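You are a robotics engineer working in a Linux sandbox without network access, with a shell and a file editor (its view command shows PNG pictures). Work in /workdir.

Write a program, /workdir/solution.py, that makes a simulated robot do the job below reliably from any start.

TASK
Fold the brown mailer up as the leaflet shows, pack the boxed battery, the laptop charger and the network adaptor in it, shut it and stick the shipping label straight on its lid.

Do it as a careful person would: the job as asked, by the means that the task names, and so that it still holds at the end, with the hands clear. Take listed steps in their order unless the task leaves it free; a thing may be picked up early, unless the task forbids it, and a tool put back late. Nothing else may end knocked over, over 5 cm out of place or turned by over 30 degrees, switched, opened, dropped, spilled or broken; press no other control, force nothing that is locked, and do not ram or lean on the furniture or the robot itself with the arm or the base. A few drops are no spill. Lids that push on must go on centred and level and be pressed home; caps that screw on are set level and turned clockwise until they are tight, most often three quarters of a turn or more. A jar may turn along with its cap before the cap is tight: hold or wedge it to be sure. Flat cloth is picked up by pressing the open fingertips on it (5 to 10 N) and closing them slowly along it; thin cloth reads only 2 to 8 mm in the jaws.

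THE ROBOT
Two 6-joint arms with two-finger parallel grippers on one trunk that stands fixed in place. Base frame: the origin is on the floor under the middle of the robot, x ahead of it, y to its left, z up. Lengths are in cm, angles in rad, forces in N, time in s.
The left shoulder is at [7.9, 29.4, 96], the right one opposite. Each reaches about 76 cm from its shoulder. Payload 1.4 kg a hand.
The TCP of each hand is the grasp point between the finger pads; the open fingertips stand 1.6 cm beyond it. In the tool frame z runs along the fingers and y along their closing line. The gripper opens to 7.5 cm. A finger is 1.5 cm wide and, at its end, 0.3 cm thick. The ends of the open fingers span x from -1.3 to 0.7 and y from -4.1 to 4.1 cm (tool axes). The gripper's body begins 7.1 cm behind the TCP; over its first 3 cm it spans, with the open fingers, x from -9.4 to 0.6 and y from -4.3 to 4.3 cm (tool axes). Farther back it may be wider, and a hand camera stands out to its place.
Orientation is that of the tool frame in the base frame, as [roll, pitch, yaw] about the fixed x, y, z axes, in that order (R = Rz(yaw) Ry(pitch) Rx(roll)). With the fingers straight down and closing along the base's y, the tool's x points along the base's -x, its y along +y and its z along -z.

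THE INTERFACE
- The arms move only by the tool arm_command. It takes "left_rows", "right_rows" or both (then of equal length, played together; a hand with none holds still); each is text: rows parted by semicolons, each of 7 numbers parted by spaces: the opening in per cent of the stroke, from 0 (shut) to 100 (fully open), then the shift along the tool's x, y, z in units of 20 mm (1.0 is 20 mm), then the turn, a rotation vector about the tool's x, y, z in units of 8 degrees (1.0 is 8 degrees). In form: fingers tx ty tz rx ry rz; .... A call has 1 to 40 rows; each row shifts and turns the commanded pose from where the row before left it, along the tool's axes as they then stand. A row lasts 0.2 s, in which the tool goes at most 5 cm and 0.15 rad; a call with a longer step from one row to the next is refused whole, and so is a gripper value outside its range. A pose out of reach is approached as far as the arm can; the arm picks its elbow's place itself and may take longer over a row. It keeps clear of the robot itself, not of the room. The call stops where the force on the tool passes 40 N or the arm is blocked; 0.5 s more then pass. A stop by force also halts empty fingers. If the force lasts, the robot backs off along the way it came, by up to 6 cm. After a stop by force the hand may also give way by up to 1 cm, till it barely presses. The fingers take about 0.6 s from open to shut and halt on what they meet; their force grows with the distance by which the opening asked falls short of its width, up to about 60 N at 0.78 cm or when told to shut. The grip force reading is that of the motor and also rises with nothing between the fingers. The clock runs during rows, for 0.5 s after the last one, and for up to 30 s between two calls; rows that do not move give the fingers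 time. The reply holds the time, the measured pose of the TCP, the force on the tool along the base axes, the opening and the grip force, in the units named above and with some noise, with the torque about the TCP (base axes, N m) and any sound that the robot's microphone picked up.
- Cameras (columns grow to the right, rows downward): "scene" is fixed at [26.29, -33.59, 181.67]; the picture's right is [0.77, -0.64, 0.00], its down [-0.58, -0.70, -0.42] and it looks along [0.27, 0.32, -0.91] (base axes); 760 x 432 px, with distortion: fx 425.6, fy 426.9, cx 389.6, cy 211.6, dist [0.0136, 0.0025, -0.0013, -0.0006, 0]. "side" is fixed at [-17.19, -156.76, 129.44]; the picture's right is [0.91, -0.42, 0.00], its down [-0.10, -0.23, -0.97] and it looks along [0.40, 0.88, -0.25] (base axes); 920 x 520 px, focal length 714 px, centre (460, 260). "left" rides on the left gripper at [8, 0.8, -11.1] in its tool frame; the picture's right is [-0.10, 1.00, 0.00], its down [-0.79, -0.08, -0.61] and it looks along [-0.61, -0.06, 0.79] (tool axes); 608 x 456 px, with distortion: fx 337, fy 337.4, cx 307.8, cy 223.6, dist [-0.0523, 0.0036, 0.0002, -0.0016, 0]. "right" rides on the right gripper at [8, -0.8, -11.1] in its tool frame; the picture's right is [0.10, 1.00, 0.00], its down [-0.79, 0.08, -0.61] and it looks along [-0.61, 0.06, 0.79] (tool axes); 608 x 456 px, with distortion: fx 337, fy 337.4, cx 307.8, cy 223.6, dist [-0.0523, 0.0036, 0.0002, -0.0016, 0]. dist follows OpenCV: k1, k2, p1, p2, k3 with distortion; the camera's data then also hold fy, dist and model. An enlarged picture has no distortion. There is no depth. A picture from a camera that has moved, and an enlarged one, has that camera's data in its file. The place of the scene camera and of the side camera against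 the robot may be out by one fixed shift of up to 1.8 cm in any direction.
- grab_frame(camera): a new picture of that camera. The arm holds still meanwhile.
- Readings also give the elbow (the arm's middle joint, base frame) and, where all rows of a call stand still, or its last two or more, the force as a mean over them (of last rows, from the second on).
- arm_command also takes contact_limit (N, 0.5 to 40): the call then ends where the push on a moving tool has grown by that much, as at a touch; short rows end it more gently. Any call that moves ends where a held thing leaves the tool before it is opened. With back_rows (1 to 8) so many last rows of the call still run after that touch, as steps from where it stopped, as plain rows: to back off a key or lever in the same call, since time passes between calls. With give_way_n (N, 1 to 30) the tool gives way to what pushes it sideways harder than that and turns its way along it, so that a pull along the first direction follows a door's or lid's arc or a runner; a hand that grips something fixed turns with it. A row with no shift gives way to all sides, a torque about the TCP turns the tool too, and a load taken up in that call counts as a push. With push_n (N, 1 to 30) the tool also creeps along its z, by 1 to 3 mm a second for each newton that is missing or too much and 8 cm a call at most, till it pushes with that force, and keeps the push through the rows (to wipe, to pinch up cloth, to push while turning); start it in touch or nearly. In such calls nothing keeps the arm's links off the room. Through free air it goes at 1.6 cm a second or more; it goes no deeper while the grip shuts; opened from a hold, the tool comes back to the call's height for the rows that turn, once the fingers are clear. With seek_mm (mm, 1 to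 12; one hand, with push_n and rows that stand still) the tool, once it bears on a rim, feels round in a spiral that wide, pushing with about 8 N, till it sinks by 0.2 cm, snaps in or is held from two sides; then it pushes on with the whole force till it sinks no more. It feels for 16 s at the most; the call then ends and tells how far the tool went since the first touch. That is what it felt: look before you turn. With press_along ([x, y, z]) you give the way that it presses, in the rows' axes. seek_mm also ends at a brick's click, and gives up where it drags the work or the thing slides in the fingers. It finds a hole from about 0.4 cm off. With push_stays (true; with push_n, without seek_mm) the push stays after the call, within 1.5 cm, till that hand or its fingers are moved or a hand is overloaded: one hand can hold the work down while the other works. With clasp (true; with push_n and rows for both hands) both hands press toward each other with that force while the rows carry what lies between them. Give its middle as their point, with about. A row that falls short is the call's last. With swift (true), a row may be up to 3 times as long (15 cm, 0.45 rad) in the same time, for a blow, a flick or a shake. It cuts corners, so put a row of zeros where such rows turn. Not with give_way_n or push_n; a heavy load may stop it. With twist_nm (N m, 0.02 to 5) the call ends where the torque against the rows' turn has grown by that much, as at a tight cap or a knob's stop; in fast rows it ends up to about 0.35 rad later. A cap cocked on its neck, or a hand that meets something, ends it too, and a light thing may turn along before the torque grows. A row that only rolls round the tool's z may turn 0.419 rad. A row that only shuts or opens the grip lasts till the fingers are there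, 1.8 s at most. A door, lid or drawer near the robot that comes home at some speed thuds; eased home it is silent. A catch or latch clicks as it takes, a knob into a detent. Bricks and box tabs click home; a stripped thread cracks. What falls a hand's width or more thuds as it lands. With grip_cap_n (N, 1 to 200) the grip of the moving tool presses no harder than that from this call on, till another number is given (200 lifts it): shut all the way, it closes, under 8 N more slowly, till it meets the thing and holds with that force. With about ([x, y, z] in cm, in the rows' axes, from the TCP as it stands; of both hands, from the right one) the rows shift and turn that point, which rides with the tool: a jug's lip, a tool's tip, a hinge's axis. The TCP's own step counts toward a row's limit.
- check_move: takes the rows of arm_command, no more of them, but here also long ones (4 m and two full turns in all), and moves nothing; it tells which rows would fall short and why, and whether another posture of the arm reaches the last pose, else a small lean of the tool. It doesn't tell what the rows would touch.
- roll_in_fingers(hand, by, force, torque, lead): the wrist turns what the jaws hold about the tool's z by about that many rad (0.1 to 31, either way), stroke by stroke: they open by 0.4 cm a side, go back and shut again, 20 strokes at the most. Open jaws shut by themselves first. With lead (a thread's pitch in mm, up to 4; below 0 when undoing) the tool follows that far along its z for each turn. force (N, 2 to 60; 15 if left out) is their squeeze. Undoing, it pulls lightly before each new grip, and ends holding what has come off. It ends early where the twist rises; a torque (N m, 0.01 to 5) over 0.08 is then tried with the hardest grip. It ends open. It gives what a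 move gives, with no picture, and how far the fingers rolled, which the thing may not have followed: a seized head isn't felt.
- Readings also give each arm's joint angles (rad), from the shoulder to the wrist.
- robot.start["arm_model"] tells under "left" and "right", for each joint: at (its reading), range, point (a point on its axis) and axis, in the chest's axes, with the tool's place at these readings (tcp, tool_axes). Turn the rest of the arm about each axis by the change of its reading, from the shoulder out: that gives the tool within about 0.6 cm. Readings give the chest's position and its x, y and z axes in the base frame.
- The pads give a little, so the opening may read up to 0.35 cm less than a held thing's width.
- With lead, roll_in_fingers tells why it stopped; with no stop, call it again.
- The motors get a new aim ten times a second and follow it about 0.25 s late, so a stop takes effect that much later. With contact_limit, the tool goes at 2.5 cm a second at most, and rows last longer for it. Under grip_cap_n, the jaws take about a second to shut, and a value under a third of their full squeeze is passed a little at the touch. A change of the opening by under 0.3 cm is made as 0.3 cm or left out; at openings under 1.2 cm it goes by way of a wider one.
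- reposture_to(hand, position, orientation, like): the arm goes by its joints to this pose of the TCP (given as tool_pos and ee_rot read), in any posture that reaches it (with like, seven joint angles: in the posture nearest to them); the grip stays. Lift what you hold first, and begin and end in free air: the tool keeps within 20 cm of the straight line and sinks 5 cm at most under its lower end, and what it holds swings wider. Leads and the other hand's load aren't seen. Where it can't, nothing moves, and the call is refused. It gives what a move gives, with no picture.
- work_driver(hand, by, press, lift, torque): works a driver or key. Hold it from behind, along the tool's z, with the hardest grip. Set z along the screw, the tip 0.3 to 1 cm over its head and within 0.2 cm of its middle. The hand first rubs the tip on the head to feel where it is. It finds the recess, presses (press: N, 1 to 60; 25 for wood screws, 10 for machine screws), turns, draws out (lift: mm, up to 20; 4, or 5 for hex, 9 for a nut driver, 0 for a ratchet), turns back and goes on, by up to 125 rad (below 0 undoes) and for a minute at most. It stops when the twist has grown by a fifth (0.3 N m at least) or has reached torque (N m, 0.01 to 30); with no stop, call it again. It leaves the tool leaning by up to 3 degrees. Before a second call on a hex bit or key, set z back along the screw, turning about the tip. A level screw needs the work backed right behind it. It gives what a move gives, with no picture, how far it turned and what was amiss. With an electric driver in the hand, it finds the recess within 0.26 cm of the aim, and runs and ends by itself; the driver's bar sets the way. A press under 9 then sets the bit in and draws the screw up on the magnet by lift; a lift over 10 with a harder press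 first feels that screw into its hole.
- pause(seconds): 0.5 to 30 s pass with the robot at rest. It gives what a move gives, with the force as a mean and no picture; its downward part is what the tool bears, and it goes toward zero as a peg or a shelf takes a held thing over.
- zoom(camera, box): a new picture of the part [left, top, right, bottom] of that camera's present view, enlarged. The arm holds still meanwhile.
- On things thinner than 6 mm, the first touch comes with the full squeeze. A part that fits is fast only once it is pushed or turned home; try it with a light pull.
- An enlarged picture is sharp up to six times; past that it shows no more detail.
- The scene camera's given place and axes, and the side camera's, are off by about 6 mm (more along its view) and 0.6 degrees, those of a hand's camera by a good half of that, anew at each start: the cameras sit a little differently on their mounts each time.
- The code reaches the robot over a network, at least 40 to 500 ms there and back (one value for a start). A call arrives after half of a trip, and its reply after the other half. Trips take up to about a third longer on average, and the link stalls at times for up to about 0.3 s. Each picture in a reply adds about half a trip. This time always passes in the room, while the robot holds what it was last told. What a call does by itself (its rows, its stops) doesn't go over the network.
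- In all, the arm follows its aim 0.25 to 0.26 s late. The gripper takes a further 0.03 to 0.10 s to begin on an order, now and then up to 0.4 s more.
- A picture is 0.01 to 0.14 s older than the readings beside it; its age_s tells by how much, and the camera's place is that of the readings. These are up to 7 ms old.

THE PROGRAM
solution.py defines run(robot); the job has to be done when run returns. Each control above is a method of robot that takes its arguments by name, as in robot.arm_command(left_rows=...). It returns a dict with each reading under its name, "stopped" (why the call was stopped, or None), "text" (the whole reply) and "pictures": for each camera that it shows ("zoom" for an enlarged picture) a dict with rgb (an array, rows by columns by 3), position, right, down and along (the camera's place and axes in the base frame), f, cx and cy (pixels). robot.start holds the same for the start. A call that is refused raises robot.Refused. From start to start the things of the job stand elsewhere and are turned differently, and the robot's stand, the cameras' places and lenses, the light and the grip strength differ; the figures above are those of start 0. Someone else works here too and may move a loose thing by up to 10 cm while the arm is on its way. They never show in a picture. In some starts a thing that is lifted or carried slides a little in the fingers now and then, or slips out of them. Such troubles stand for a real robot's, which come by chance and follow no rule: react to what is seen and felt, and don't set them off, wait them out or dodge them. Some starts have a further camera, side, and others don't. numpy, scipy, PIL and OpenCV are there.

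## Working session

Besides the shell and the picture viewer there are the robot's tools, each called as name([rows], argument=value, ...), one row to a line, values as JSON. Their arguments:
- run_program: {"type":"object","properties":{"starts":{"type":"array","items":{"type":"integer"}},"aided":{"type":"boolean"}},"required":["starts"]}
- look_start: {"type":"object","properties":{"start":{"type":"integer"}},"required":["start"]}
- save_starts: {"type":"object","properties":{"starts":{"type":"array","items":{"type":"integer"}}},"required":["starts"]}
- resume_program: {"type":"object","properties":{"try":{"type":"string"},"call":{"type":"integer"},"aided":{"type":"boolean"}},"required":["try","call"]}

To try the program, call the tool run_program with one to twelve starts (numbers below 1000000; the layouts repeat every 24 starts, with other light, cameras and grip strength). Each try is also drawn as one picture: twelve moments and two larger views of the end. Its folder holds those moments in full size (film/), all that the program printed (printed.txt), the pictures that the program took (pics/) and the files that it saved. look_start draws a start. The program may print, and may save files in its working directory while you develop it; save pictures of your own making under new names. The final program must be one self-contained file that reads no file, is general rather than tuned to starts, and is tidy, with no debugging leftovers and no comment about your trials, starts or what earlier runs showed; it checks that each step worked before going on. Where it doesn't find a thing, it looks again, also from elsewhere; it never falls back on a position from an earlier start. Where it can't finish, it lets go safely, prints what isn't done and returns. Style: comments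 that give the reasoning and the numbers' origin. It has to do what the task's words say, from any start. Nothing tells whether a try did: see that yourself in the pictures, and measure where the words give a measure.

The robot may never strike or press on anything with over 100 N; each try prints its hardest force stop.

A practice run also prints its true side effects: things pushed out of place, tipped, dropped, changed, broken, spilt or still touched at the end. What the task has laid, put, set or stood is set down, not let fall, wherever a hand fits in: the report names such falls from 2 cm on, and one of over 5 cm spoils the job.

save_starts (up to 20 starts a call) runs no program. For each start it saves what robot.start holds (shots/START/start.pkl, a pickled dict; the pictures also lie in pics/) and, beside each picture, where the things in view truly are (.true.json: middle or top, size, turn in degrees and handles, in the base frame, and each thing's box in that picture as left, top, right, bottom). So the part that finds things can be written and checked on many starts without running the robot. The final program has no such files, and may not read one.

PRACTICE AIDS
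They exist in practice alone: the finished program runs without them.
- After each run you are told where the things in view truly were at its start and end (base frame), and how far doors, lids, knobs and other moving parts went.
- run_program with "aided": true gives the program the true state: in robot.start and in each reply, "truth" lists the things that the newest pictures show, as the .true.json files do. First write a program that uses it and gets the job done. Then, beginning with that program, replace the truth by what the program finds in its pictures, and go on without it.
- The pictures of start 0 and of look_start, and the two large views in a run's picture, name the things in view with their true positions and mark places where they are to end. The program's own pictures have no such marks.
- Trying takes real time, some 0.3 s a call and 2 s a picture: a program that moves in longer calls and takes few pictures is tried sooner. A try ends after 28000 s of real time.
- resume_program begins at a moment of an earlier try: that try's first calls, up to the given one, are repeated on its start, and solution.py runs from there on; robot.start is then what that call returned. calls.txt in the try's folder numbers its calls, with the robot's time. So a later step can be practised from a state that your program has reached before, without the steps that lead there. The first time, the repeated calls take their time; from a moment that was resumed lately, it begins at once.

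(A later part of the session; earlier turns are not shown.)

```bash
cd /workdir; cat src/20_mailer.py src/30_motion.py src/40_cell.py; cat exp/crk.py exp/dbg.py exp/trk.py exp/a.py
```

```text
# ---------------------------------------------------------------------------
# The mailer. Its own frame lies on the table under the middle of its bottom
# panel: X along its length, Y from the front wall to the lid, Z up. Outlines
# are those of the flat die-cut blank, measured in enlarged pictures.
# ---------------------------------------------------------------------------
TABLE_Z = 74.0
BOARD = 0.3


def mirrored(points):
    return [(-x, y) for x, y in points[::-1]]


def both_halves(points):
    return points + mirrored(points)


def die_line():
    """name -> (parent, point on the crease, its axis, outline); a positive turn folds a panel up.
    The bottom counts as hinged to the table, since it tips up about the back crease when the lid weighs it down."""
    panels = {
        "bottom": (None, (0, 4.9), (-1, 0), both_halves([(10.32, -4.9), (10.32, 4.9)])),
        "front": ("bottom", (0, -4.9), (-1, 0), both_halves([(9.98, -12.12), (9.98, -4.9)])),
        "back": ("bottom", (0, 4.9), (1, 0), both_halves([(9.98, 4.9), (9.98, 12.2)])),
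        "lid": ("back", (0, 12.2), (1, 0), both_halves([(9.22, 12.2), (9.22, 21.68)])),
        "flap": ("lid", (0, 21.68), (1, 0), both_halves(
            [(8.68, 21.68), (8.68, 26.15), (8.52, 26.98), (8.05, 27.67), (7.33, 28.14), (6.5, 28.3)])),
    }
    ear = [(9.98, 5.23), (13.94, 5.23), (14.35, 5.64), (14.35, 10.36), (11.87, 11.83), (9.98, 11.98)]
    ends = {
        "front ear": ("front", 9.98, [(x, -y) for x, y in ear[::-1]]),
        "back ear": ("back", 9.98, ear),
        "outer": ("bottom", 10.32, [(10.32, -4.9), (10.8, -5.02), (17.62, -5.02), (17.62, 5.02),
                                    (10.8, 5.02), (10.32, 4.9)]),
        "top": ("outer", 17.62, [(17.62, -4.62), (18.31, -4.62), (18.31, 4.62), (17.62, 4.62)]),
        "inner": ("top", 18.31, [(18.31, -4.62), (25.22, -4.32), (25.22, 4.32), (18.31, 4.62)]),
        "wing": ("lid", 9.22, [(9.22, 12.46), (10.24, 12.56), (11.28, 12.93), (12.34, 13.47), (13.4, 14.27),
                               (14.42, 15.23), (15.48, 16.48), (15.48, 18.77), (9.22, 21.0)]),
    }
    for name, (parent, x, outline) in ends.items():
        for side, s in (("left", -1), ("right", 1)):
            up = parent if parent in panels else side + " " + parent
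            panels[side + " " + name] = (up, (s * x, 0), (0, -s), outline if s > 0 else mirrored(outline))
    return panels


PANELS = die_line()
CREASES = list(PANELS)
SLABS = {name: Slab(panel[3], BOARD) for name, panel in PANELS.items()}


def panel_frames(angles):
    """Where each panel's flat coordinates lie in the mailer's frame, for crease angles in degrees."""
    frames = {None: pose(p=(0, 0, BOARD / 2))}
    for name in CREASES:
        parent, point, axis, _ = PANELS[name]
        frames[name] = frames[parent] @ about(np.array([*point, 0.0]), np.array([*axis, 0.0]) * rad(angles.get(name, 0)))
    del frames[None]
    return frames


def mailer_parts(B, angles):
    return [(SLABS[name], B @ T) for name, T in panel_frames(angles).items()]


# ---------------------------------------------------------------------------
# The other things; each has its frame under its middle
# ---------------------------------------------------------------------------
ITEM_SIZES = {"battery": (16.4, 5.6, 1.7), "charger": (9.2, 4.4, 2.3), "adaptor": (6.6, 2.6, 1.6)}
ITEM_SLABS = {name: block(*size) for name, size in ITEM_SIZES.items()}
# The label's frame lies in its middle; it juts out from the feeder toward -Y, as far as the peel edge.
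LABEL = block(7.6, 7.6, 0.04)
FEEDER = block(12.0, 11.8, 7.5)
LABEL_Z = TABLE_Z + 7.5


def item_parts(name, T):
    return [(ITEM_SLABS[name], T @ pose(p=UP * ITEM_SIZES[name][2] / 2))]


def feeder_parts(L):
    return [(FEEDER, L @ pose(p=(0, 4.5, -3.75))), (LABEL, L)]


# ---------------------------------------------------------------------------
# Moving the arms. Their joints are springs, so a push is made by commanding
# each joint past its place by the torque wanted over its stiffness.
# ---------------------------------------------------------------------------
STIFFNESS = np.array([80.0, 80.0, 80.0, 10.0, 10.0, 10.0])  # N m/rad, from the tool's give against the table
TIP = np.array([0.0, 0.0, 1.6])
STROKE = 0.075  # cm of opening for one per cent
NO_PUSH = np.zeros(6)
LEVERS = np.array([45.0, 45.0, 35.0, 22.0, 18.0, 12.0])  # about how many cm the hand goes for a radian of each joint


def jacobian(side, q):
    """Metres that the fingertips move, and hundredths of a radian that they turn, for a radian of each joint."""
    frames = chain(side, q)
    tip = apply(frames[-1], TIP)
    axes = np.array([F[:3, :3] @ axis for F, axis in zip(frames, JOINT_AXES)])
    return np.hstack([np.cross(axes, [tip - F[:3, 3] for F in frames[:6]]), axes]).T / 100


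def wrench(T, force, point):
    """A force at a point of the tool, as a force at the fingertips and a moment (N cm)."""
    return np.concatenate([force, np.cross(T[:3, :3] @ (point - TIP), force)])


class Calibration:
    """How an arm truly stands: zero errors of its joints, a small tilt and shift of its foot,
    and the seat of its camera. The spreads follow the errors that the robot's description names."""
    SPREAD = np.array([rad(2)] * 6 + [rad(0.7)] * 2 + [0.7] * 3 + [rad(0.25)] * 3 + [0.2] * 3)

    def __init__(self, side, x=np.zeros(17)):
        self.side, self.x, self.offsets = side, x, x[:6]
        self.foot = shifted(about(SHOULDER[side], [x[6], x[7], 0]), x[8:11])
        self.seat = pose(rot(x[11:14]), x[14:17])

    def true_pose(self, reading):
        return self.foot @ chain(self.side, solve_arm(self.side, reading)[0] + self.offsets)[-1]

    def camera_pose(self, reading, given):
        return self.true_pose(reading) @ inv(reading) @ given @ self.seat

    def solve(self, T):
        """Joint angles for a true pose, and the room that is left there and at the command for it."""
        q, room = solve_arm(self.side, T)
        return q, min(room, solve_arm(self.side, inv(self.foot) @ T)[1])

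    def command(self, T, push):
        q = solve_arm(self.side, inv(self.foot) @ T)[0] - self.offsets
        if push.any():
            q = q + jacobian(self.side, q).T @ push / STIFFNESS
        return chain(self.side, np.clip(q, JOINT_LOW + 0.02, JOINT_HIGH - 0.02))[-1]


class Halted(Trouble):
    """The robot ended a move early."""


class Arms:
    """A waypoint is a true tool pose, or a tuple of that, a push (N; None for none) and perhaps an opening (%)."""

    def __init__(self, robot):
        self.robot, self.reply, self.clicked = robot, robot.start, False
        self.astray = set()  # arms whose commanded pose is no longer known exactly
        self.cal = {s: Calibration(s) for s in SIDES}
        self.cmd = {s: self.reading(s) for s in SIDES}
        self.aim = dict(self.cmd)
        self.push = {s: NO_PUSH for s in SIDES}
        self.opening = {s: min(self.width(s) / STROKE, 100) for s in SIDES}

    def reading(self, side):
        R = Rotation.from_euler("xyz", self.reply[side + "_ee_rot"]).as_matrix()
        return pose(R, self.reply[side + "_tool_pos"])

    def at(self, side):
        return self.cal[side].true_pose(self.reading(side))

    def lag(self, side, tip=TIP):
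        """From where a point of the tool is to where it should be."""
        return apply(self.aim[side], tip) - apply(self.at(side), tip)

    def width(self, side):
        return self.reply[side + "_gripper_width"]

    def calibrate(self, side, cal):
        self.cal[side] = cal
        self.aim[side] = cal.true_pose(self.cmd[side])

    def note(self, reply):
        self.reply = reply
        self.clicked |= bool(re.search("heard.*click", reply["text"]))

    def wait(self, seconds):
        self.note(self.robot.pause(seconds=seconds))

    def anchor(self, side):
        """Rows are steps from the last command, which is unknown after a stop; this names an absolute pose again."""
        T = self.cmd[side] = self.reading(side)
        self.astray.discard(side)
        try:
            self.note(self.robot.reposture_to(hand=side, position=T[:3, 3].tolist(),
                                              orientation=Rotation.from_matrix(T[:3, :3]).as_euler("xyz").tolist()))
        except self.robot.Refused:
            pass

    def relax(self, side):
        self.anchor(side)
        self.aim[side], self.push[side] = self.cal[side].true_pose(self.cmd[side]), NO_PUSH

    def steps(self, side, waypoints, speed, opening=None):
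        """Waypoints cut up into (pose, push, opening) for each row of 0.2 s."""
        out, A, F = [], self.aim[side], self.push[side]
        g = self.opening[side] if opening is None else opening
        for waypoint in waypoints:
            B, G, h = (*waypoint, g)[:3] if isinstance(waypoint, tuple) else (waypoint, None, g)
            G = NO_PUSH if G is None else np.concatenate([G, np.zeros(6 - len(G))])
            n = math.ceil(max(np.linalg.norm(B[:3, 3] - A[:3, 3]) / (speed * 0.2), np.linalg.norm((G - F)[:3]) / 2.5,
                              np.linalg.norm(rotvec(A[:3, :3].T @ B[:3, :3])) / min(0.13, 0.03 + speed * 0.01),
                              abs(h - g) / 12, 1) - 1e-6)
            out += [(blend(A, B, t), F + (G - F) * t, g + (h - g) * t) for t in np.arange(1, n + 1) / n]
            A, F, g = B, G, h
        return out

    def send(self, todo, options):
        """One call with as many of the steps as fit; gives the number of the step that each row belongs to."""
        rows, owners = {s: [] for s in todo[0]}, []
        for side in self.astray.intersection(rows):
            self.anchor(side)
        for k, step in enumerate(todo):
            goals = {s: self.cal[s].command(T, push) for s, (T, push, _) in step.items()}
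            # The interface takes 40 rows of up to 5 cm and 0.15 rad.
            n = math.ceil(max(max(np.linalg.norm(D[:3, 3]) / 4.5, np.linalg.norm(rotvec(D[:3, :3])) / 0.14, 1)
                              for D in (inv(self.cmd[s]) @ goal for s, goal in goals.items())))
            if owners and len(owners) + n > 40:
                break
            for s, goal in goals.items():
                for left in range(n, 0, -1):
                    D = inv(self.cmd[s]) @ blend(self.cmd[s], goal, 1 / left)
                    row = [np.clip(step[s][2], 0, 100), *(D[:3, 3] / 2.0), *(rotvec(D[:3, :3]) / rad(8))]
                    rows[s].append(" ".join("%.5f" % v for v in row))
                    self.cmd[s] = self.cmd[s] @ D
                self.cmd[s] = goal
                self.aim[s], self.push[s], self.opening[s] = step[s]
            owners += [k] * n
        self.note(self.robot.arm_command(**{s + "_rows": ";".join(r) for s, r in rows.items()}, **options))
        return owners

    def play(self, plans, carrying=False, **options):
        todo = [{s: plan[min(k, len(plan) - 1)] for s, plan in plans.items()}
                for k in range(max(map(len, plans.values())))]
        while todo:
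            owners = self.send(todo, options)
            # The robot trims rows that come near its own body. A little of that does no harm to the soft arm's work,
            # least of all to a hard push, which is sent some 4 cm past its place for each 10 N.
            trimmed = [float(cm) for cm in re.findall(r"short by ([\d.]+) cm", self.reply["text"])]
            harmless = 1.5 + 0.1 * max(np.linalg.norm(self.push[s][:3]) for s in plans)
            self.astray.update(plans if trimmed else ())
            stopped = self.reply["stopped"] or ("a row fell short" if max(trimmed, default=0) > harmless else None)
            if not stopped:
                todo = todo[owners[-1] + 1:]
            elif "left the tool" in stopped and not carrying:
                # The robot takes a panel that springs off a finger for a lost load. Both arms then stand
                # where they stopped, so the idle one has to take up its push again.
                row = re.search(r"row (\d+)", stopped)
                done = owners[min(int(row.group(1)), len(owners)) - 1 if row else -1]
                idle = {s: (self.aim[s], self.push[s], self.opening[s]) for s in SIDES}
                todo = [{**idle, **step} for step in todo[done:]]
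                self.cmd = {s: self.reading(s) for s in SIDES}
            else:
                for s in SIDES:
                    self.relax(s)
                raise Halted(stopped)

    def move(self, side, waypoints, speed=15, opening=None, **options):
        self.play({side: self.steps(side, waypoints, speed, opening)}, **options)

    def move_both(self, waypoints_of, speed=15, opening=None):
        self.play({s: self.steps(s, waypoints_of(s), speed, opening) for s in SIDES})

    def set_opening(self, side, opening, rows=3, **options):
        self.move(side, [(self.aim[side], self.push[side])] * rows, opening=opening, **options)

    def settle(self, side, **options):
        """Take out the arm's sag and the lag from its friction; gives the push that does it."""
        for _ in range(2):
            lag, J = self.lag(side), jacobian(side, solve_arm(side, self.aim[side])[0])[:3]
            give = 100 * J / STIFFNESS @ J.T + 0.1 * np.eye(3)  # cm/N, with a floor that keeps the push small
            if np.linalg.norm(lag) > 0.15:
                self.move(side, [(self.aim[side], self.push[side][:3] + np.linalg.solve(give, lag))] * 2, **options)
        return self.push[side][:3]

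    def balls(self, side):
        """Where the arm is now."""
        q = solve_arm(side, self.at(side))[0]
        return np.vstack([arm_balls(side, q, hand_balls(side, self.width(side) / STROKE)), upper_arm(side, q)])


# ---------------------------------------------------------------------------
# The work cell: what is known to lie where, looking at it, and getting round it
# ---------------------------------------------------------------------------
def home_pose(side, y=36):
    """High up in front of the arm's own shoulder, where it hides little of the table."""
    return pose(frame([0.2, 0, -1], [-1, 0, 0]), (27, y if side == "left" else -y, 97))


class Cell:
    def __init__(self, robot):
        self.robot, self.arms = robot, Arms(robot)
        self.rng = np.random.default_rng(0)
        self.tints = {camera: [] for camera in ("scene", *SIDES)}
        self.overhead = View(robot.start["pictures"]["scene"], self.tints["scene"])
        self.overhead_error = np.zeros(6)
        self.table = (20.0, 90.0, -60.0, 60.0)  # least and greatest x and y
        self.B, self.angles = None, dict.fromkeys(CREASES, 0.0)
        self.locked = {}  # the angles of creases that can't move any more
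        self.items, self.label, self.leaflet = {}, None, []
        self.packed = []
        self.pinching, self.pinched = None, None  # the hand that holds the mailer, and by which panel
        self.holding = None  # the hand that carries an item
        self.needs = []  # pairs of a side and a pose at the mailer that the present step calls for
< truncated lines 305-401 >
... can't reach its work" % side)
        tight = [gap(q) for q in ends]

        def free(q):
            # Close to either end the way may be as narrow as that end is.
            return gap(q) > min(wanted, *(g - 0.3 + 0.15 * np.linalg.norm((q - e) * LEVERS) for g, e in zip(tight, ends)))

        def line(a, b, step):
            return np.linspace(a, b, math.ceil(np.linalg.norm((b - a) * LEVERS) / step) + 1)[1:]

        nodes, usable = [], []
        for E, d in itertools.product((start, T), (3, 7, 14)):
            for way in (UP, -E[:3, 2], UP - E[:3, 2], (-1, 0, 1), (0, 1 if side == "left" else -1, 0.5)):
                nodes.append(solve_arm(side, shifted(E, unit(way) * d))[0])
        nodes.append(solve_arm(side, home_pose(side))[0])
        for wanted, extra in ((margin, 0), (margin, 80), (0.9, 80)):
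            nodes += [q + self.rng.normal(0, 8, 6) / LEVERS for q in self.rng.choice(ends + usable, extra)]
            usable = [q for q in nodes if solve_arm(side, chain(side, q)[-1])[1] > 0.1 and free(q)]
            route = cheapest_route(ends + usable, LEVERS, lambda a, b: all(map(free, line(a, b, 1.5))))
            if route:
                break
        else:
            raise Trouble("the %s hand finds no free way" % side)
        waypoints = []
        for a, b in zip(route, route[1:]):
            # The arm cuts corners, so it rests for a row at each.
            waypoints += [chain(side, q)[-1] for q in (*line(a, b, speed * 0.19), b)]
        self.arms.move(side, waypoints + [T], speed, opening, carrying=load is not None)
        if np.linalg.norm(self.arms.lag(side)) > 3:
            self.arms.relax(side)
            raise Halted("the %s hand did not get where it was sent" % side)

    def go_home(self, side):
        if np.linalg.norm(self.arms.aim[side] - home_pose(side)) > 0.1:
            self.go(side, home_pose(side), speed=25)

    def back_off(self):
        """After trouble: let go of everything, and draw both hands out along their fingers and away.
        The hand that holds the mailer goes last, since sprung card may cling to the other one."""
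        order, self.pinching = sorted(SIDES, key=lambda side: side == self.pinching), None
        for side in order:
            for _ in range(3):
                try:
                    if self.holding == side:
                        self.holding, T = None, self.arms.aim[side]
                        if self.arms.width(side) > 1:
                            down = UP * (TABLE_Z + 0.7 - apply(T, TIP)[2])
                            self.arms.move(side, [shifted(T, down)], 3, contact_limit=12)
                    if self.arms.aim[side][2, 3] < TABLE_Z + 21:
                        self.arms.move(side, [self.arms.at(side)], 6)
                        if self.arms.width(side) > 0.15:
                            self.arms.set_opening(side, min(self.arms.width(side) / STROKE + 15, 100))
                        T = self.arms.aim[side]
                        self.arms.move(side, [shifted(T, -T[:3, 2] * 3), shifted(T, UP * 2 - T[:3, 2] * 8)], 6)
                    self.go_home(side)
                    break
                except Trouble:
                    continue
        self.angles["bottom"] = max(self.angles["back"], 0) * self.lid_lies_flat()

    def recover(self, trouble):
        print("Setback: %s." % trouble)
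        self.back_off()

    def lid_lies_flat(self):
        """Let go, the mailer rests on its lid, the heavier half, until the back wall stands at some 45 degrees."""
        return self.angles["back"] < 45
def try_crack(hand,tag,l0=None,push=7,ang=4,up=1,down=-3,x=0,steps=False,walk=None):
    W=list(walk or WALK); W[0]=l0 or W[0]
    E=lambda a,lean,r=17.02: shifted(at_front_edge(a,lean,r),X*x)
    before,edge=E(0,W[0],18.2),E(0,W[0])
    hand.go(shifted(before,UP*3),45,margin=1.5)
    hand.move([before,(before,-8*UP),(before,-8*UP)],4)
    hand.move([(edge,(0,2,-7)),(edge,(0,push,-6)),(edge,(0,push,down))],3)
    out=[hand.lag()]; felt=17.1+np.clip(hand.lag()[1],-1.2,0.5)
    for part in ([[w] for w in W] if steps else [W[:1],W[1:]]):
        if np.linalg.norm(hand.lag())<1.8:
            hand.move([(E(ang,lean,felt),(0,push,up)) for lean in part for _ in range(2)],6); out.append(hand.lag())
    ok=np.linalg.norm(hand.lag())<1.8
    log(tag,'OK' if ok else 'SLIP',*out)
    hand.move([hand.aim,E(ang,W[-1],19)] if ok else [shifted(hand.aim,UP*3)],8)
def d_crack(c):
    hand=Hand(c,max(SIDES,key=lambda side:best_place(c,wall_needs(side))[1])); make_room(c,wall_needs(hand.side))
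    log('side',hand.side,pp(c.B)); c.back_off(); holder=hand.other
    holder.press(HOLD_BACK_WALL,20); holder.move([(HOLD_BACK_WALL,(0,-4,-21))])
    for tag,k in [('base',dict(steps=True)),('ty2',dict(l0=(-5,2,101))),('ty11',dict(l0=(-5,11,101))),('tx-10',dict(l0=(-10,6,101))),('tx0',dict(l0=(0,6,101))),
                  ('az110',dict(l0=(-5,6,110))),('p10',dict(push=10)),('p5',dict(push=5)),('a2.5',dict(ang=2.5)),('up-1',dict(up=-1)),('dn6',dict(down=-6)),('x3',dict(x=3)),('base',{})]:
        try: try_crack(hand,tag,**k)
        except Trouble as t: log(tag,t); break
    c.back_off()
def run(robot):
    steps_run(robot,[('ready',d_ready),('crack',d_crack)],dict(peek=0))
import pickle,base64,builtins,time,traceback,zlib
np.set_printoptions(precision=1,suppress=True,linewidth=220)
def log(*a):
    with open('log.txt','a') as f: builtins.print(*a,file=f)
def print(*a): builtins.print(*a); log('PRINT',*a)
RESUME={}
TR={}; TRN={}
NAMES={'battery':'boxed battery','charger':'laptop charger','adaptor':'network adaptor','label':'shipping label'}
LONG={n:{'front':'front wall','back':'back wall','flap':'tuck flap'}.get(n,n.replace('outer','outer wall').replace('inner','inner wall').replace(' top',' wall top').replace('wing','lid wing')) for n in CREASES}
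class Counting:
    def __init__(s,robot): s._r=robot; s.n=0; s.start=robot.start; s.Refused=robot.Refused; s.pics=0; s.note(robot.start)
    def note(s,r):
        for t in r.get('truth',()):
            n=t['name'].replace('brown mailer ',''); TR[n]=t; TRN[n]=s.n
    def __getattr__(s,name):
        f=getattr(s._r,name)
        def g(**k):
            r=f(**k); s.n+=1; s.note(r); s.pics+=name in('zoom','grab_frame'); s.last=r
            m=re.search('heard[^\n]*',r['text'])
            if m: log('   ',s.n,m.group(0)[:40])
            if r.get('stopped') and 'left the tool' not in r['stopped']: log('   STOP',s.n,r['stopped'][:110])
            m=re.search('[^\n]*short[^\n]*',r['text'])
            if m: log('   SHORT',s.n,m.group(0)[:160])
            return r
        return g
DEV={'G':np.eye(4)}
def true_pose_of(n,z=74.):
    t=TR[NAMES.get(n,n)]; return DEV['G']@flat_pose(*t['centre'][:2],rad(t['yaw']),z)
def true_box(): return true_pose_of('brown mailer')
def true_angles():
    A={n:TR[LONG[n]]['now'] for n in CREASES if LONG[n] in TR}; Bt=inv(DEV['G'])@true_box()
    for w,sg in (('front',-1),('back',1)):
        best=TRN.get(LONG[w],-1)
        for sd,k in (('left',-1),('right',1)):
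            n='%s %s ear'%(sd,w)
            if TRN.get(n,-1)>best and TRN[n]==TRN['brown mailer']:
                best=TRN[n]; a=np.array(TR[n]['axis'])@Bt[:3,:3]*(-k)*sg; A[w]=math.degrees(math.atan2(a[2],a[1]*sg))
        if w=='back' and TRN.get('lid',-1)>best and TRN['lid']==TRN['brown mailer']:
            p=apply(inv(Bt),TR['lid']['pivot']); A[w]=math.degrees(math.atan2(p[2]-.15,p[1]-4.9))
    return A
def perr(T,U,m=360):
    d=inv(U)@T; return '%.1f %.1f %.1f'%(d[0,3],d[1,3],(math.degrees(yaw_of(d))+m/2)%m-m/2)
def pp(T): return '%.1f %.1f %.0f'%(T[0,3],T[1,3],math.degrees(yaw_of(T)))
def short(n): return 'T' if n=='bottom' else ''.join(w[0] for w in n.split())+('l' if n=='flap' else '')
def angs(A): return ' '.join('%s%.0f'%(short(n),v) for n,v in A.items() if abs(v)>2)
def felt(arms,side):
    q=solve_arm(side,arms.reading(side))[0]; tq=(solve_arm(side,arms.cmd[side])[0]-q)*STIFFNESS; w=1/np.array([.3,.3,.3,.07,.07,.07])
    return np.linalg.lstsq(jacobian(side,q)[:3].T*w[:,None],tq*w,rcond=None)[0]
def say(hand,tag='',tip=TIP):
    c,side=hand.cell,hand.side; a=c.arms; Rb=c.B[:3,:3]*((1,1,1) if side=='right' else (-1,1,1)); A=true_angles() if TR else {}
    if TR and DEV.get('peek',0): c.robot.grab_frame(camera='scene'); A=true_angles()
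    log('   ',tag,side[0],apply(hand.at,tip),'lag',hand.lag(tip),'F',(felt(a,side)@Rb).round(),'w%.2f'%a.width(side),*(['|',perr(true_box(),c.B),TR['brown mailer']['tilt'] or '',angs(A)] if TR and DEV.get('peek',0) else []))
def note(*a): log('  ',*a)
def signature(r): return (round(r['clock'],1),)+tuple(np.round(r['left_tool_pos'],1))
def save_state(c,done):
    d={k:v for k,v in c.__dict__.items() if k not in('robot','arms','overhead','rng')}; a={k:v for k,v in c.arms.__dict__.items() if k not in('robot','reply')}
    a['cal']={s:k.x for s,k in a['cal'].items()}; d['leaflet']=[(s.outline,T) for s,T in c.leaflet]
    o={k:getattr(c.overhead,k) for k in('T','f','c','size')}
    pickle.dump(dict(cell=d,arms=a,over=o,done=done,n=c.robot.n,TR=TR,TRN=TRN,DEV=DEV,pos=c.arms.reply['left_tool_pos']+c.arms.reply['right_tool_pos']),open('state_%s.pkl'%done,'wb'))
def steps_run(robot,steps,dev={}):
    robot=Counting(robot); first=0; names=[n for n,_ in steps]
    pos=np.array(robot.start.get('left_tool_pos',[0]*3)+robot.start.get('right_tool_pos',[0]*3))
    sts=[pickle.loads(zlib.decompress(base64.b64decode(b))) for b in RESUME.values()] if robot.start.get('clock',1)>0.5 else []
    if sts:
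        st=min(sts,key=lambda s:np.abs(pos-s['pos']).sum()); c=Cell.__new__(Cell); c.__dict__.update(st['cell']); c.robot=robot; [c.__dict__.setdefault(k,v) for k,v in dict(needs=[],packed=[],locked=[],pinched="front",pinching=None,holding=None).items()]; c.rng=np.random.default_rng(0)
        c.leaflet=[(Slab(o,30),T) for o,T in c.leaflet]; c.overhead=View.__new__(View); c.overhead.__dict__.update(st['over'])
        a=c.arms=Arms.__new__(Arms); a.__dict__.update(st['arms']); a.astray=set(); a.robot=robot; a.reply=robot.start; a.cal={s:Calibration(s,x) for s,x in a.cal.items()}
        robot.n=st['n']; TR.update(st['TR']); TRN.update(st['TRN']); DEV.update(st['DEV']); first=names.index(st['done'])+1
    else: c=Cell(robot)
    DEV['t0']=time.process_time(); DEV.update(dev)
    for n,f in steps[first:]:
        try: f(c)
        except Exception as e:
            log('FAIL',n,repr(e) if isinstance(e,Trouble) else traceback.format_exc()[-700:]); break
        c.arms.wait(.5); save_state(c,n)
        log('==',n,'n%d t%.0f p%d cpu%.0f'%(robot.n,c.arms.reply['clock'],robot.pics,time.process_time()-DEV['t0']),pp(c.B),'')
    return c
def d_cal_old(c):
    look_round(c); e=calibrate(c); log('  cal max',round(max(np.median(x) for x in e),2),len(e))
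    if TR:
        DEV['G']=c.B@inv(true_box()); log('  gauge',perr(c.B,inv(DEV['G'])@c.B))
    v=c.look_down(); find_table(c,v); L=find_label(c.look_down(square_round(c.label,14)),c.label[:2,3],5); c.label=c.label if L is None else L
    for n in ITEM_SIZES: locate(c,n)
    if TR: log('  edge %.1f'%c.table[0],*['%s %s;'%(n[0],perr(T,true_pose_of(n),180)) for n,T in c.items.items()],perr(c.label,true_pose_of('label')))
_cmd=Calibration.command; _clip=[0,0]
def _command(s,T,push):
    q=solve_arm(s.side,inv(s.foot)@T)[0]-s.offsets
    if push.any(): q=q+jacobian(s.side,q).T@push/STIFFNESS
    d=q-np.clip(q,JOINT_LOW+.02,JOINT_HIGH-.02); k=np.abs(d).argmax()
    if abs(d[k])>.05:
        f=[x.name for x in traceback.extract_stack() if x.name not in('_command','<dictcomp>','send','play','move','move_both','<lambda>')][-1]
        if (f,k)!=_clip[0] or abs(d[k])>1.6*_clip[1]: _clip[:]=(f,k),abs(d[k]); log('   CLIP',f,s.side[0],'j%d %.2f'%(k+1,d[k]))
    return _cmd(s,T,push)
Calibration.command=_command
def dump(v):
    p=dict(v.pic); p['rgb']=cv2.imencode('.jpg',p['rgb'],[cv2.IMWRITE_JPEG_QUALITY,97,cv2.IMWRITE_JPEG_SAMPLING_FACTOR,cv2.IMWRITE_JPEG_SAMPLING_FACTOR_444])[1]
    return dict(cam='scene' if not hasattr(v,'reading') else 'hand',pic=p,T=v.T,clear=np.packbits(v.clear>0))
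_vi=View.__init__
def _init(s,p,*a): _vi(s,p,*a); s.pic=p
View.__init__=_init
def save(c,tag,**k): pickle.dump(k,open('%s_%04d.pkl'%(tag,c.robot.n),'wb'))
def audit(c,views,B,A,creases,held,B0):
    Bt,At=(true_box(),true_angles()) if TR else (B,A); age={n:c.robot.n-TRN.get(LONG[n],0) for n in CREASES}
    save(c,'ins',views=[dump(v) for v in views],B0=B0,A0=dict(c.angles),creases=list(creases),B=Bt,A=At,age=age,pinching=c.pinching,held=held,packed=list(c.packed))
    At['bottom']=TR['brown mailer']['tilt'] if TR else A['bottom']; ok=lambda n:n in At and (age[n]<14 or n in('front','back','bottom'))
    e=inv(Bt)@B; m=inv(B0)@B
    log('  see',c.robot.n,*(['moved',perr(B,B0)] if np.linalg.norm(m[:2,3])>1.2 or abs(yaw_of(m))>.06 else []),*(['ERR',perr(B,Bt)] if np.linalg.norm(e[:2,3])>.65 or abs(yaw_of(e))>.03 else []),*(['tilt',TR['brown mailer']['tilt']] if TR and TR['brown mailer']['tilt']>1 else []),
        ' '.join('%s%.0f'%(short(n),A[n])+('/%.0f'%At[n] if ok(n) and abs(At[n]-A[n])>5 else '') for n in CREASES if n in creases or ok(n) and abs(At[n]-A[n])>16))
def item_true(name):
    t=TR[NAMES[name]]; return DEV['G']@flat_pose(*t['centre'][:2],rad(t['yaw']),t['centre'][2]-ITEM_SIZES[name][2]/2)
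def item_in_box(name):
    t=TR[NAMES[name]]; return '%s %s y%.0f t%.0f'%(name[0],apply(inv(true_box())@DEV['G'],t['centre']),(t['yaw']-TR['brown mailer']['yaw']+90)%180-90,t['tilt'])
def audit_item(c,tag,views,name,N,E):
    T=item_true(name) if TR else E
    if TR and tag=='load': T=c.B@inv(true_box())@T
    save(c,tag,views=[dump(v) for v in views],name=name,N=N,T=T,B=c.B,A=dict(c.angles))
    log('  ',tag,name,len(views),'est',perr(E,N),'true',perr(T,N,180))
def audit_label(c,views,L,G,x,ag):
    t=TR.get('shipping label'); save(c,'label',views=[dump(v) for v in views],L=L,G=G,t=t,gauge=DEV['G'],B=c.B,A=dict(c.angles),Bt=true_box() if TR else c.B)
    log('  held',x*(1,1,1,57.3,57.3,57.3),[int(a[0]) for a in ag],*([apply(inv(L)@c.B@inv(true_box())@DEV['G'],t['centre']),'yaw %.1f'%(t['yaw']-TR['brown mailer']['yaw']-math.degrees(yaw_of(inv(c.B)@L))),t['tilt']] if t else []))
def d_ready(c):
    get_ready(c)
    if TR:
        DEV['G']=c.B@inv(true_box())
        log('  edge %.1f'%c.table[0],*['%s %s;'%(n[0],perr(T,true_pose_of(n),180)) for n,T in c.items.items()],perr(c.label,true_pose_of('label')))
def d_pack(c):
    pack_all(c)
    if TR: log('  packed',*map(item_in_box,ITEM_SIZES))
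def d_label(c):
    try: stick_label(c)
    finally:
        t=TR.get('shipping label')
        if t: log('  label',apply(inv(true_box())@DEV['G'],t['centre']),'%.1f'%(t['yaw']-TR['brown mailer']['yaw']),t['tilt'],np.array(t['foot_top_z'])-74)
def run(robot):
    steps_run(robot,[('ready',d_ready),('walls',fold_walls),('ears',fold_in_ears),('ends',fold_ends),('pack',d_pack),('close',close_up),('label',d_label)],dict(peek=0))
def _rec(s,t): log('   again',t); s.back_off()
Cell.recover=_rec
```

```bash
cd /workdir; cat runs/156_start86/log.txt runs/156_start25/log.txt | cut -c1-200; ls runs/156_start86
```

```text
  edge 25.3 b -0.2 0.2 0.0; c -0.4 0.1 -0.1; a -0.3 -0.1 1.0; -0.2 -0.5 -0.6
== ready n59 t108 p20 cpu6 47.3 1.9 -119 
   place 47.3 1.9 -119 -> 40.5 -2.5 -82
   slide 14 14 14.8 [array([-14.9,  -5.6]), array([14.9,  5.6])]
    down l [16.2 -7.2 -0.2] lag [-0.2  0.4  0.3] F [-0.  0. -5.] w0.00
    down r [16.2  6.5 -0.2] lag [-0.2  0.2  0.3] F [ 0.  0. -5.] w0.00
      6 slipped 0.3 [ 0.1  0.2 -0.1] [-0.5 -0.3 -0. ]
      13 slipped 0.2 [ 0.6  0.3 -0.1] [-0.6 -0.6 -0. ]
  see 71 
   place 40.7 -2.6 -79 -> 40.5 -2.5 -82
   slide 2 2 2.1 [array([-14.9,  -5.6]), array([14.9,  5.6])]
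    down l [16.5 -7.  -0.1] lag [-0.4  0.3  0.2] F [-0. -0. -5.] w0.00
    down r [15.9  6.5 -0.2] lag [0.1 0.2 0.3] F [ 0.  0. -5.] w0.00
      1 slipped -0.9 [ 1.4 -1.   0. ] [ 0.3 -0.6  0.1]
  see 82 
side right 40.4 -2.2 -81
base SLIP [ 0.1 -0.4  0.1] [ 0.  -0.3  0.1] [ 1.4 -4.6 -1.7]
ty2 SLIP [ 0.1 -0.6  0. ] [ 1.3 -4.8 -1.7]
ty11 SLIP [ 0.3 -0.8 -0.1] [ 1.5 -4.4 -2. ]
tx-10 SLIP [-0.  -1.  -0.1] [ 1.5 -5.1 -2.3]
tx0 SLIP [ 0.5 -1.1  0. ] [ 1.3 -4.4 -1.5]
az110 SLIP [ 1.4 -4.3 -1.5]
p10 SLIP [ 2.  -6.9 -2.4]
p5 SLIP [ 0.9 -2.9 -0.8]
a2.5 SLIP [ 1.5 -4.6 -1.4]
up-1 SLIP [ 1.5 -4.6 -1.5]
dn6 SLIP [ 1.4 -4.3 -1.1]
x3 SLIP [ 1.5 -4.8 -1.6]
base SLIP [ 0.3 -1.2 -0.2] [ 1.7 -5.4 -2.2]
== crack n152 t313 p22 cpu15 40.4 -2.2 -81 
  edge 25.7 b -0.1 -0.1 0.7; c -0.2 -0.5 1.5; a -0.3 -0.2 0.4; -0.2 0.2 2.4
== ready n59 t123 p20 cpu6 47.5 -4.5 -111 
   place 47.5 -4.5 -111 -> 42.0 0.0 -89
   aside battery 57.3 27.7 23
   pick battery 1 est -0.2 0.1 0.2 true -0.0 -0.1 -0.4
    grip battery l [33.6 -2.2  0.9] lag [ 0.1 -0.1 -0.2] F [ 0.  0. -1.] w5.55
   place 47.5 -4.5 -111 -> 42.0 0.0 -89
   slide 11 11 11.7 [array([-14.9,  -5.6]), array([14.9,  5.6])]
    down l [16.2 -7.  -0.4] lag [-0.2  0.3  0.5] F [-0.  0. -5.] w0.00
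    down r [16.2  6.6 -0.1] lag [-0.2  0.1  0.2] F [ 0. -0. -5.] w0.00
      5 slipped -0.0 [-1. -0. -0.] [-0.   0.2 -0.1]
      10 slipped 0.1 [-1.2 -0.1 -0.1] [-0.2  0.1 -0. ]
  see 87 
side left 42.9 -0.4 -90
base OK [-0.1 -0.4  0.1] [-0.1 -0.2  0.1] [-0.2 -0.2 -0.5] [-0.1 -0.2 -0.3] [ 0.1 -0.3 -0.1] [ 0.1 -0.4 -0.2]
ty2 OK [ 0.1 -0.4  0.1] [ 0.1 -0.2  0.3] [ 0.2 -0.4 -0.2]
ty11 SLIP [-0.1 -0.5  0.1] [-0.1 -0.1  0.1] [ 1.3 -5.1 -2.6]
tx-10 SLIP [-0.3 -0.6 -0. ] [-0.3 -0.2  0.2] [ 1.3 -5.1 -2.6]
tx0 SLIP [ 0.1 -0.6  0.1] [ 0.9 -3.5 -0.8]
az110 SLIP [-0.2 -0.6  0.1] [-0.2 -0.3  0.2] [ 1.3 -5.2 -2.7]
p10 SLIP [-0.2 -1.3 -0. ] [ 1.5 -6.6 -3. ]
p5 SLIP [-0.1 -1.2  0. ] [-0.1 -0.2  0.3] [ 1.  -3.8 -2. ]
a2.5 SLIP [-0.1 -1.3  0. ] [ 1.  -4.3 -1.8]
up-1 SLIP [-0.  -1.3  0. ] [ 0.8 -3.8 -0.9]
dn6 SLIP [-0.  -1.4  0.2] [ 1.  -4.  -1.5]
x3 SLIP [ 0.2 -1.7 -0.1] [ 1.4 -4.8 -1.9]
base SLIP [ 0.2 -1.5  0.1] [ 1.3 -4.6 -1.8]
== crack n172 t392 p24 cpu14 42.9 -0.4 -90 
calls.txt
film
film.png
ins_0071.pkl
ins_0082.pkl
log.txt
pics
printed.txt
solution.py
state_crack.pkl
state_ready.pkl
```

```bash
cd /workdir; sed -n 20,118p src/40_cell.py; grep -l "walked" runs/1[3-5]*/log.txt | wc -l; for f in runs/1[45]*/log.txt; do n=$(grep -c " slip$" $f); w=$(grep -c walked $f); if [ $w -gt 0 ] || [ $n -gt 0 ]; then echo $(dirname $f | cut -d/ -f2) slips $n $(grep -m1 " edge [lr]" $f | cut -c1-90); fi; done
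```

```text
        self.locked = {}  # the angles of creases that can't move any more
        self.items, self.label, self.leaflet = {}, None, []
        self.packed = []
        self.pinching, self.pinched = None, None  # the hand that holds the mailer, and by which panel
        self.holding = None  # the hand that carries an item
        self.needs = []  # pairs of a side and a pose at the mailer that the present step calls for

    # ----- pictures -----
    def overhead_pose(self, given, error):
        return shifted(about(given[:3, 3], error[:3]), error[3:]) @ given

    def mask_robot(self, view, own=None):
        for side in SIDES:
            view.hide(self.arms.balls(side) + (0, 0, 0, 0.1 if side == own else 0.8))
        if own:
            view.clear[max(0, round(view.c[1] + 0.31 * view.f[1])):] = 0  # the gripper's rails
        return view

    def look_down(self, points=None):
        """A picture from the scene camera, enlarged to these points."""
        if points is None:
            picture = self.robot.grab_frame(camera="scene")["pictures"]["scene"]
        else:
            pixels = self.overhead.project(points, self.overhead_pose(self.overhead.T, self.overhead_error))
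            low = np.clip(pixels.min(0) - 8, 0, self.overhead.size - 40)
            high = np.clip(pixels.max(0) + 8, low + 40, self.overhead.size)
            picture = self.robot.zoom(camera="scene", box=[*low.tolist(), *high.tolist()])["pictures"]["zoom"]
        view = View(picture, self.tints["scene"])
        view.given, view.whole = view.T, points is None
        view.T = self.overhead_pose(view.given, self.overhead_error)
        return self.mask_robot(view)

    def look_from(self, side):
        """A picture from a hand's camera, once the arm has come to rest."""
        self.arms.wait(0.5)
        view = View(self.robot.grab_frame(camera=side)["pictures"][side], self.tints[side])
        view.given, view.reading, view.whole = view.T, self.arms.reading(side), False
        view.T = self.arms.cal[side].camera_pose(view.reading, view.given)
        return self.mask_robot(view, side)

    def peer(self, side, eye, target):
        """A hand's picture of a point from about this place, or None if the arm can't get there."""
        gap, best = self.clearance(side, 0), (1.5, None)
        for roll in np.radians(np.arange(0, 360, 20)):
            # What the fingers leave free of the picture lies 24 degrees off their direction.
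            R = frame(target - eye, UP) @ rot(UP * roll) @ rot([0, rad(24), 0])
            T = pose(R, eye - R @ (8, 0, -11.1))
            q, room = self.arms.cal[side].solve(T)
            worth = min(15 * room, gap(q) - 2, 4) + 0.3 * abs(math.cos(roll))
            if room > 0.1 and worth > best[0]:
                best = (worth, T)
        if best[1] is not None:
            self.go(side, best[1], 0, margin=3, speed=25)
            return self.look_from(side)

    # ----- keeping clear -----
    def fixtures(self):
        return self.leaflet + ([] if self.label is None else feeder_parts(self.label))

    def obstacles(self, without=()):
        parts = self.fixtures() + [(FEEDER, pose())]  # a stand-in on the floor, so that there is always one
        if "label" in without:
            parts = [part for part in parts if part[0] is not LABEL]
        if self.B is not None and "mailer" not in without:
            parts += mailer_parts(self.B, self.angles)
        return planes_of(parts + [p for name, T in self.items.items() if name not in without for p in item_parts(name, T)])

    def clearance(self, side, opening, without=(), load=None, working=False):
        """A function that tells how far the arm stays from everything, given its joint angles.
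        At work the fingertips may touch the table, gaps near them count for more, and the other arm is left out."""
        planes, other = self.obstacles(without), self.arms.balls(OTHER[side])
        hand = np.vstack([hand_balls(side, opening)] + ([] if load is None else [load]))
        from_tips = np.linalg.norm(np.abs(hand[:, :3] - TIP) - (0, opening * STROKE / 2, 0), axis=1)
        from_tips = np.pad(from_tips, (0, len(WRIST) + len(WRIST_LINK) + len(FOREARM)), constant_values=99)
        weight = 1 / np.clip(from_tips / 8, 0.3, 1) if working else 1

        def gap(q):
            balls = arm_balls(side, q, hand)
            _, y, z, r = balls.T
            table = z - r - TABLE_Z + 9 * working * (from_tips < 2)
            # Walls and furniture may stand right beside the table.
            room = 6 + min((y - r).min() - self.table[2], self.table[3] - (y + r).max())
            return min((np.minimum(gaps(balls, planes), table) * weight).min(), gap_to_trunk(balls) + 1, room,
                       np.inf if working else gap_between(np.vstack([balls, upper_arm(side, q)]), other) - 2)
        return gap

    def rater(self, side, opening, without=()):
        """A function that rates working poses by their least margin (cm; 1 rad to a joint's end counts as 15)."""
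        gap = self.clearance(side, opening, without, working=True)

        def rate(poses):
            solved = [self.arms.cal[side].solve(T) for T in poses]
            room = 15 * min(room for _, room in solved)
            return room if room < 0 else min(room, *(gap(q) for q, _ in solved))
        return rate

    def go(self, side, T, opening=None, margin=2.5, speed=22, without=(), load=None):
        """Through free air to a pose, along straight lines in joint space, which never leave the arm's reach."""
        opening = self.arms.opening[side] if opening is None else opening
24
140_start10 slips 20 edge r [ 2.8 -6.3 2.1] lag [ 1.1 -4.2 -1.7] F [-0. 1. -1.] w3.39
140_start14 slips 5 edge r [ 3.9 -10.5 0.4] lag [ 0. 0. -0.] F [ 0. 7. -3.] w3.45
140_start16 slips 5 edge l [ 4. -10. 0.4] lag [-0.1 -0.5 0. ] F [-0. 6. -2.] w3.43
140_start22 slips 5 edge l [ 4.4 -10.4 0.6] lag [-0.5 -0.1 -0.2] F [-1. 7. -4.] w3.46
140_start9 slips 20 edge l [ 4.1 -9.9 0.4] lag [-0.1 -0.6 0. ] F [-0. 5. -1.] w3.44
142_start10 slips 8
144_start10 slips 3 edge r [ 3.7 -10.1 0.2] lag [-0.1 -0.4 0. ] F [-0. 6. -2.] w3.46
144_start14 slips 12 edge r [ 3.8 -10.7 -0. ] lag [-0.2 0.2 0.3] F [ 0. 7. -1.] w3.46
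144_start15 slips 3 edge l [ 3.6 -10.7 0.4] lag [ 0.1 0.2 -0.2] F [ 0. 8. -4.] w3.47
144_start16 slips 6 edge l [ 3.7 -10. 0.1] lag [ 0. -0.5 0.1] F [ 0. 6. -1.] w3.43
144_start19 slips 3 edge l [ 4. -10.5 0.1] lag [-0.3 -0. 0.2] F [-0. 7. -2.] w3.43
144_start22 slips 3 edge l [ 4.1 -10. 0.3] lag [-0.5 -0.5 -0. ] F [-0. 6. -2.] w3.46
144_start8 slips 12 edge l [ 4.3 -9.9 0.1] lag [-0.6 -0.6 0.1] F [-1. 5. -1.] w3.45
144_start9 slips 12 edge l [ 3.7 -10. 0.1] lag [-0. -0.5 0.1] F [-0. 5. -1.] w3.31
149_start14 slips 0
150_start14 slips 0 edge r [ 3.8 -10.7 -0.1] lag [-0.1 0.2 0.3] F [ 0. 7. -1.] w3.46 | 0.0 -0.3 0.5
153_start26 slips 0 edge l [ 4.1 -10.1 0. ] lag [-0.4 -0.4 0.2] F [-0. 6. -0.] w3.43
153_start32 slips 4 edge l [ 4.1 -9.9 0.1] lag [-0.4 -0.6 0.1] F [-0. 6. -1.] w3.45
153_start33 slips 1 edge l [ 4.2 -10.6 -0.1] lag [-0.6 0.2 0.4] F [-0. 7. -1.] w3.47
153_start39 slips 0 edge l [ 3.5 -10.7 0.4] lag [ 0.2 0.2 -0.2] F [ 0. 8. -5.] w3.48
153_start41 slips 0 edge l [ 3.4 -10.7 0.1] lag [0.3 0.2 0.1] F [ 0. 7. -2.] w3.47
153_start42 slips 0 edge l [ 3.8 -10.7 0.3] lag [-0.1 0.2 -0. ] F [ 0. 7. -3.] w3.47
153_start44 slips 0 edge l [ 3.5 -10.4 -0. ] lag [ 0.1 -0.1 0.3] F [ 0. 7. -1.] w3.43
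153_start45 slips 0 edge r [ 4.2 -10.1 -0.2] lag [-0.5 -0.3 0.5] F [-0. 5. 1.] w3.45
153_start46 slips 0 edge l [ 3.8 -10.5 0.2] lag [-0.1 -0. 0. ] F [-0. 7. -3.] w3.46
153_start47 slips 0 edge l [ 3.9 -10.5 0.1] lag [-0.2 0. 0.1] F [ 0. 7. -2.] w3.47
154_start24 slips 0 edge r [ 4. -10.3 0.1] lag [-0.3 -0.2 0.2] F [-0. 6. -1.] w3.44
154_start25 slips 4 edge l [ 3.8 -10.1 0.2] lag [-0.1 -0.4 0.1] F [ 0. 6. -2.] w3.45
154_start27 slips 0 edge l [ 4.4 -10. 0.1] lag [-0.7 -0.5 0.2] F [-1. 5. -1.] w3.43
154_start28 slips 0 edge r [ 3.9 -10.1 0.2] lag [-0.3 -0.3 0. ] F [-0. 6. -2.] w3.46
154_start29 slips 0 edge l [ 3.8 -10.1 0. ] lag [-0.2 -0.4 0.2] F [-0. 6. -1.] w3.45
154_start30 slips 0 edge l [ 3.7 -10.1 0.2] lag [-0. -0.4 0. ] F [-0. 6. -2.] w3.44
154_start40 slips 0 edge l [ 3.5 -10.1 0.4] lag [ 0.2 -0.4 -0.1] F [ 0. 7. -3.] w3.46
154_start56 slips 1 edge l [ 4.1 -10.4 0.1] lag [-0.4 -0.1 0.1] F [-0. 6. -2.] w3.44
154_start59 slips 0 edge l [ 3.7 -10.4 0.1] lag [-0. -0.1 0.1] F [ 0. 7. -2.] w3.46
154_start63 slips 0 edge l [ 3.6 -10.7 0.3] lag [ 0. 0.2 -0.1] F [ 0. 7. -4.] w3.46
154_start67 slips 0 edge l [ 4.5 -10.4 0. ] lag [-0.8 -0.1 0.2] F [-1. 6. -2.] w3.45
154_start70 slips 0 edge l [ 4.1 -10.1 0.1] lag [-0.4 -0.3 0.2] F [-0. 6. -2.] w3.45
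```

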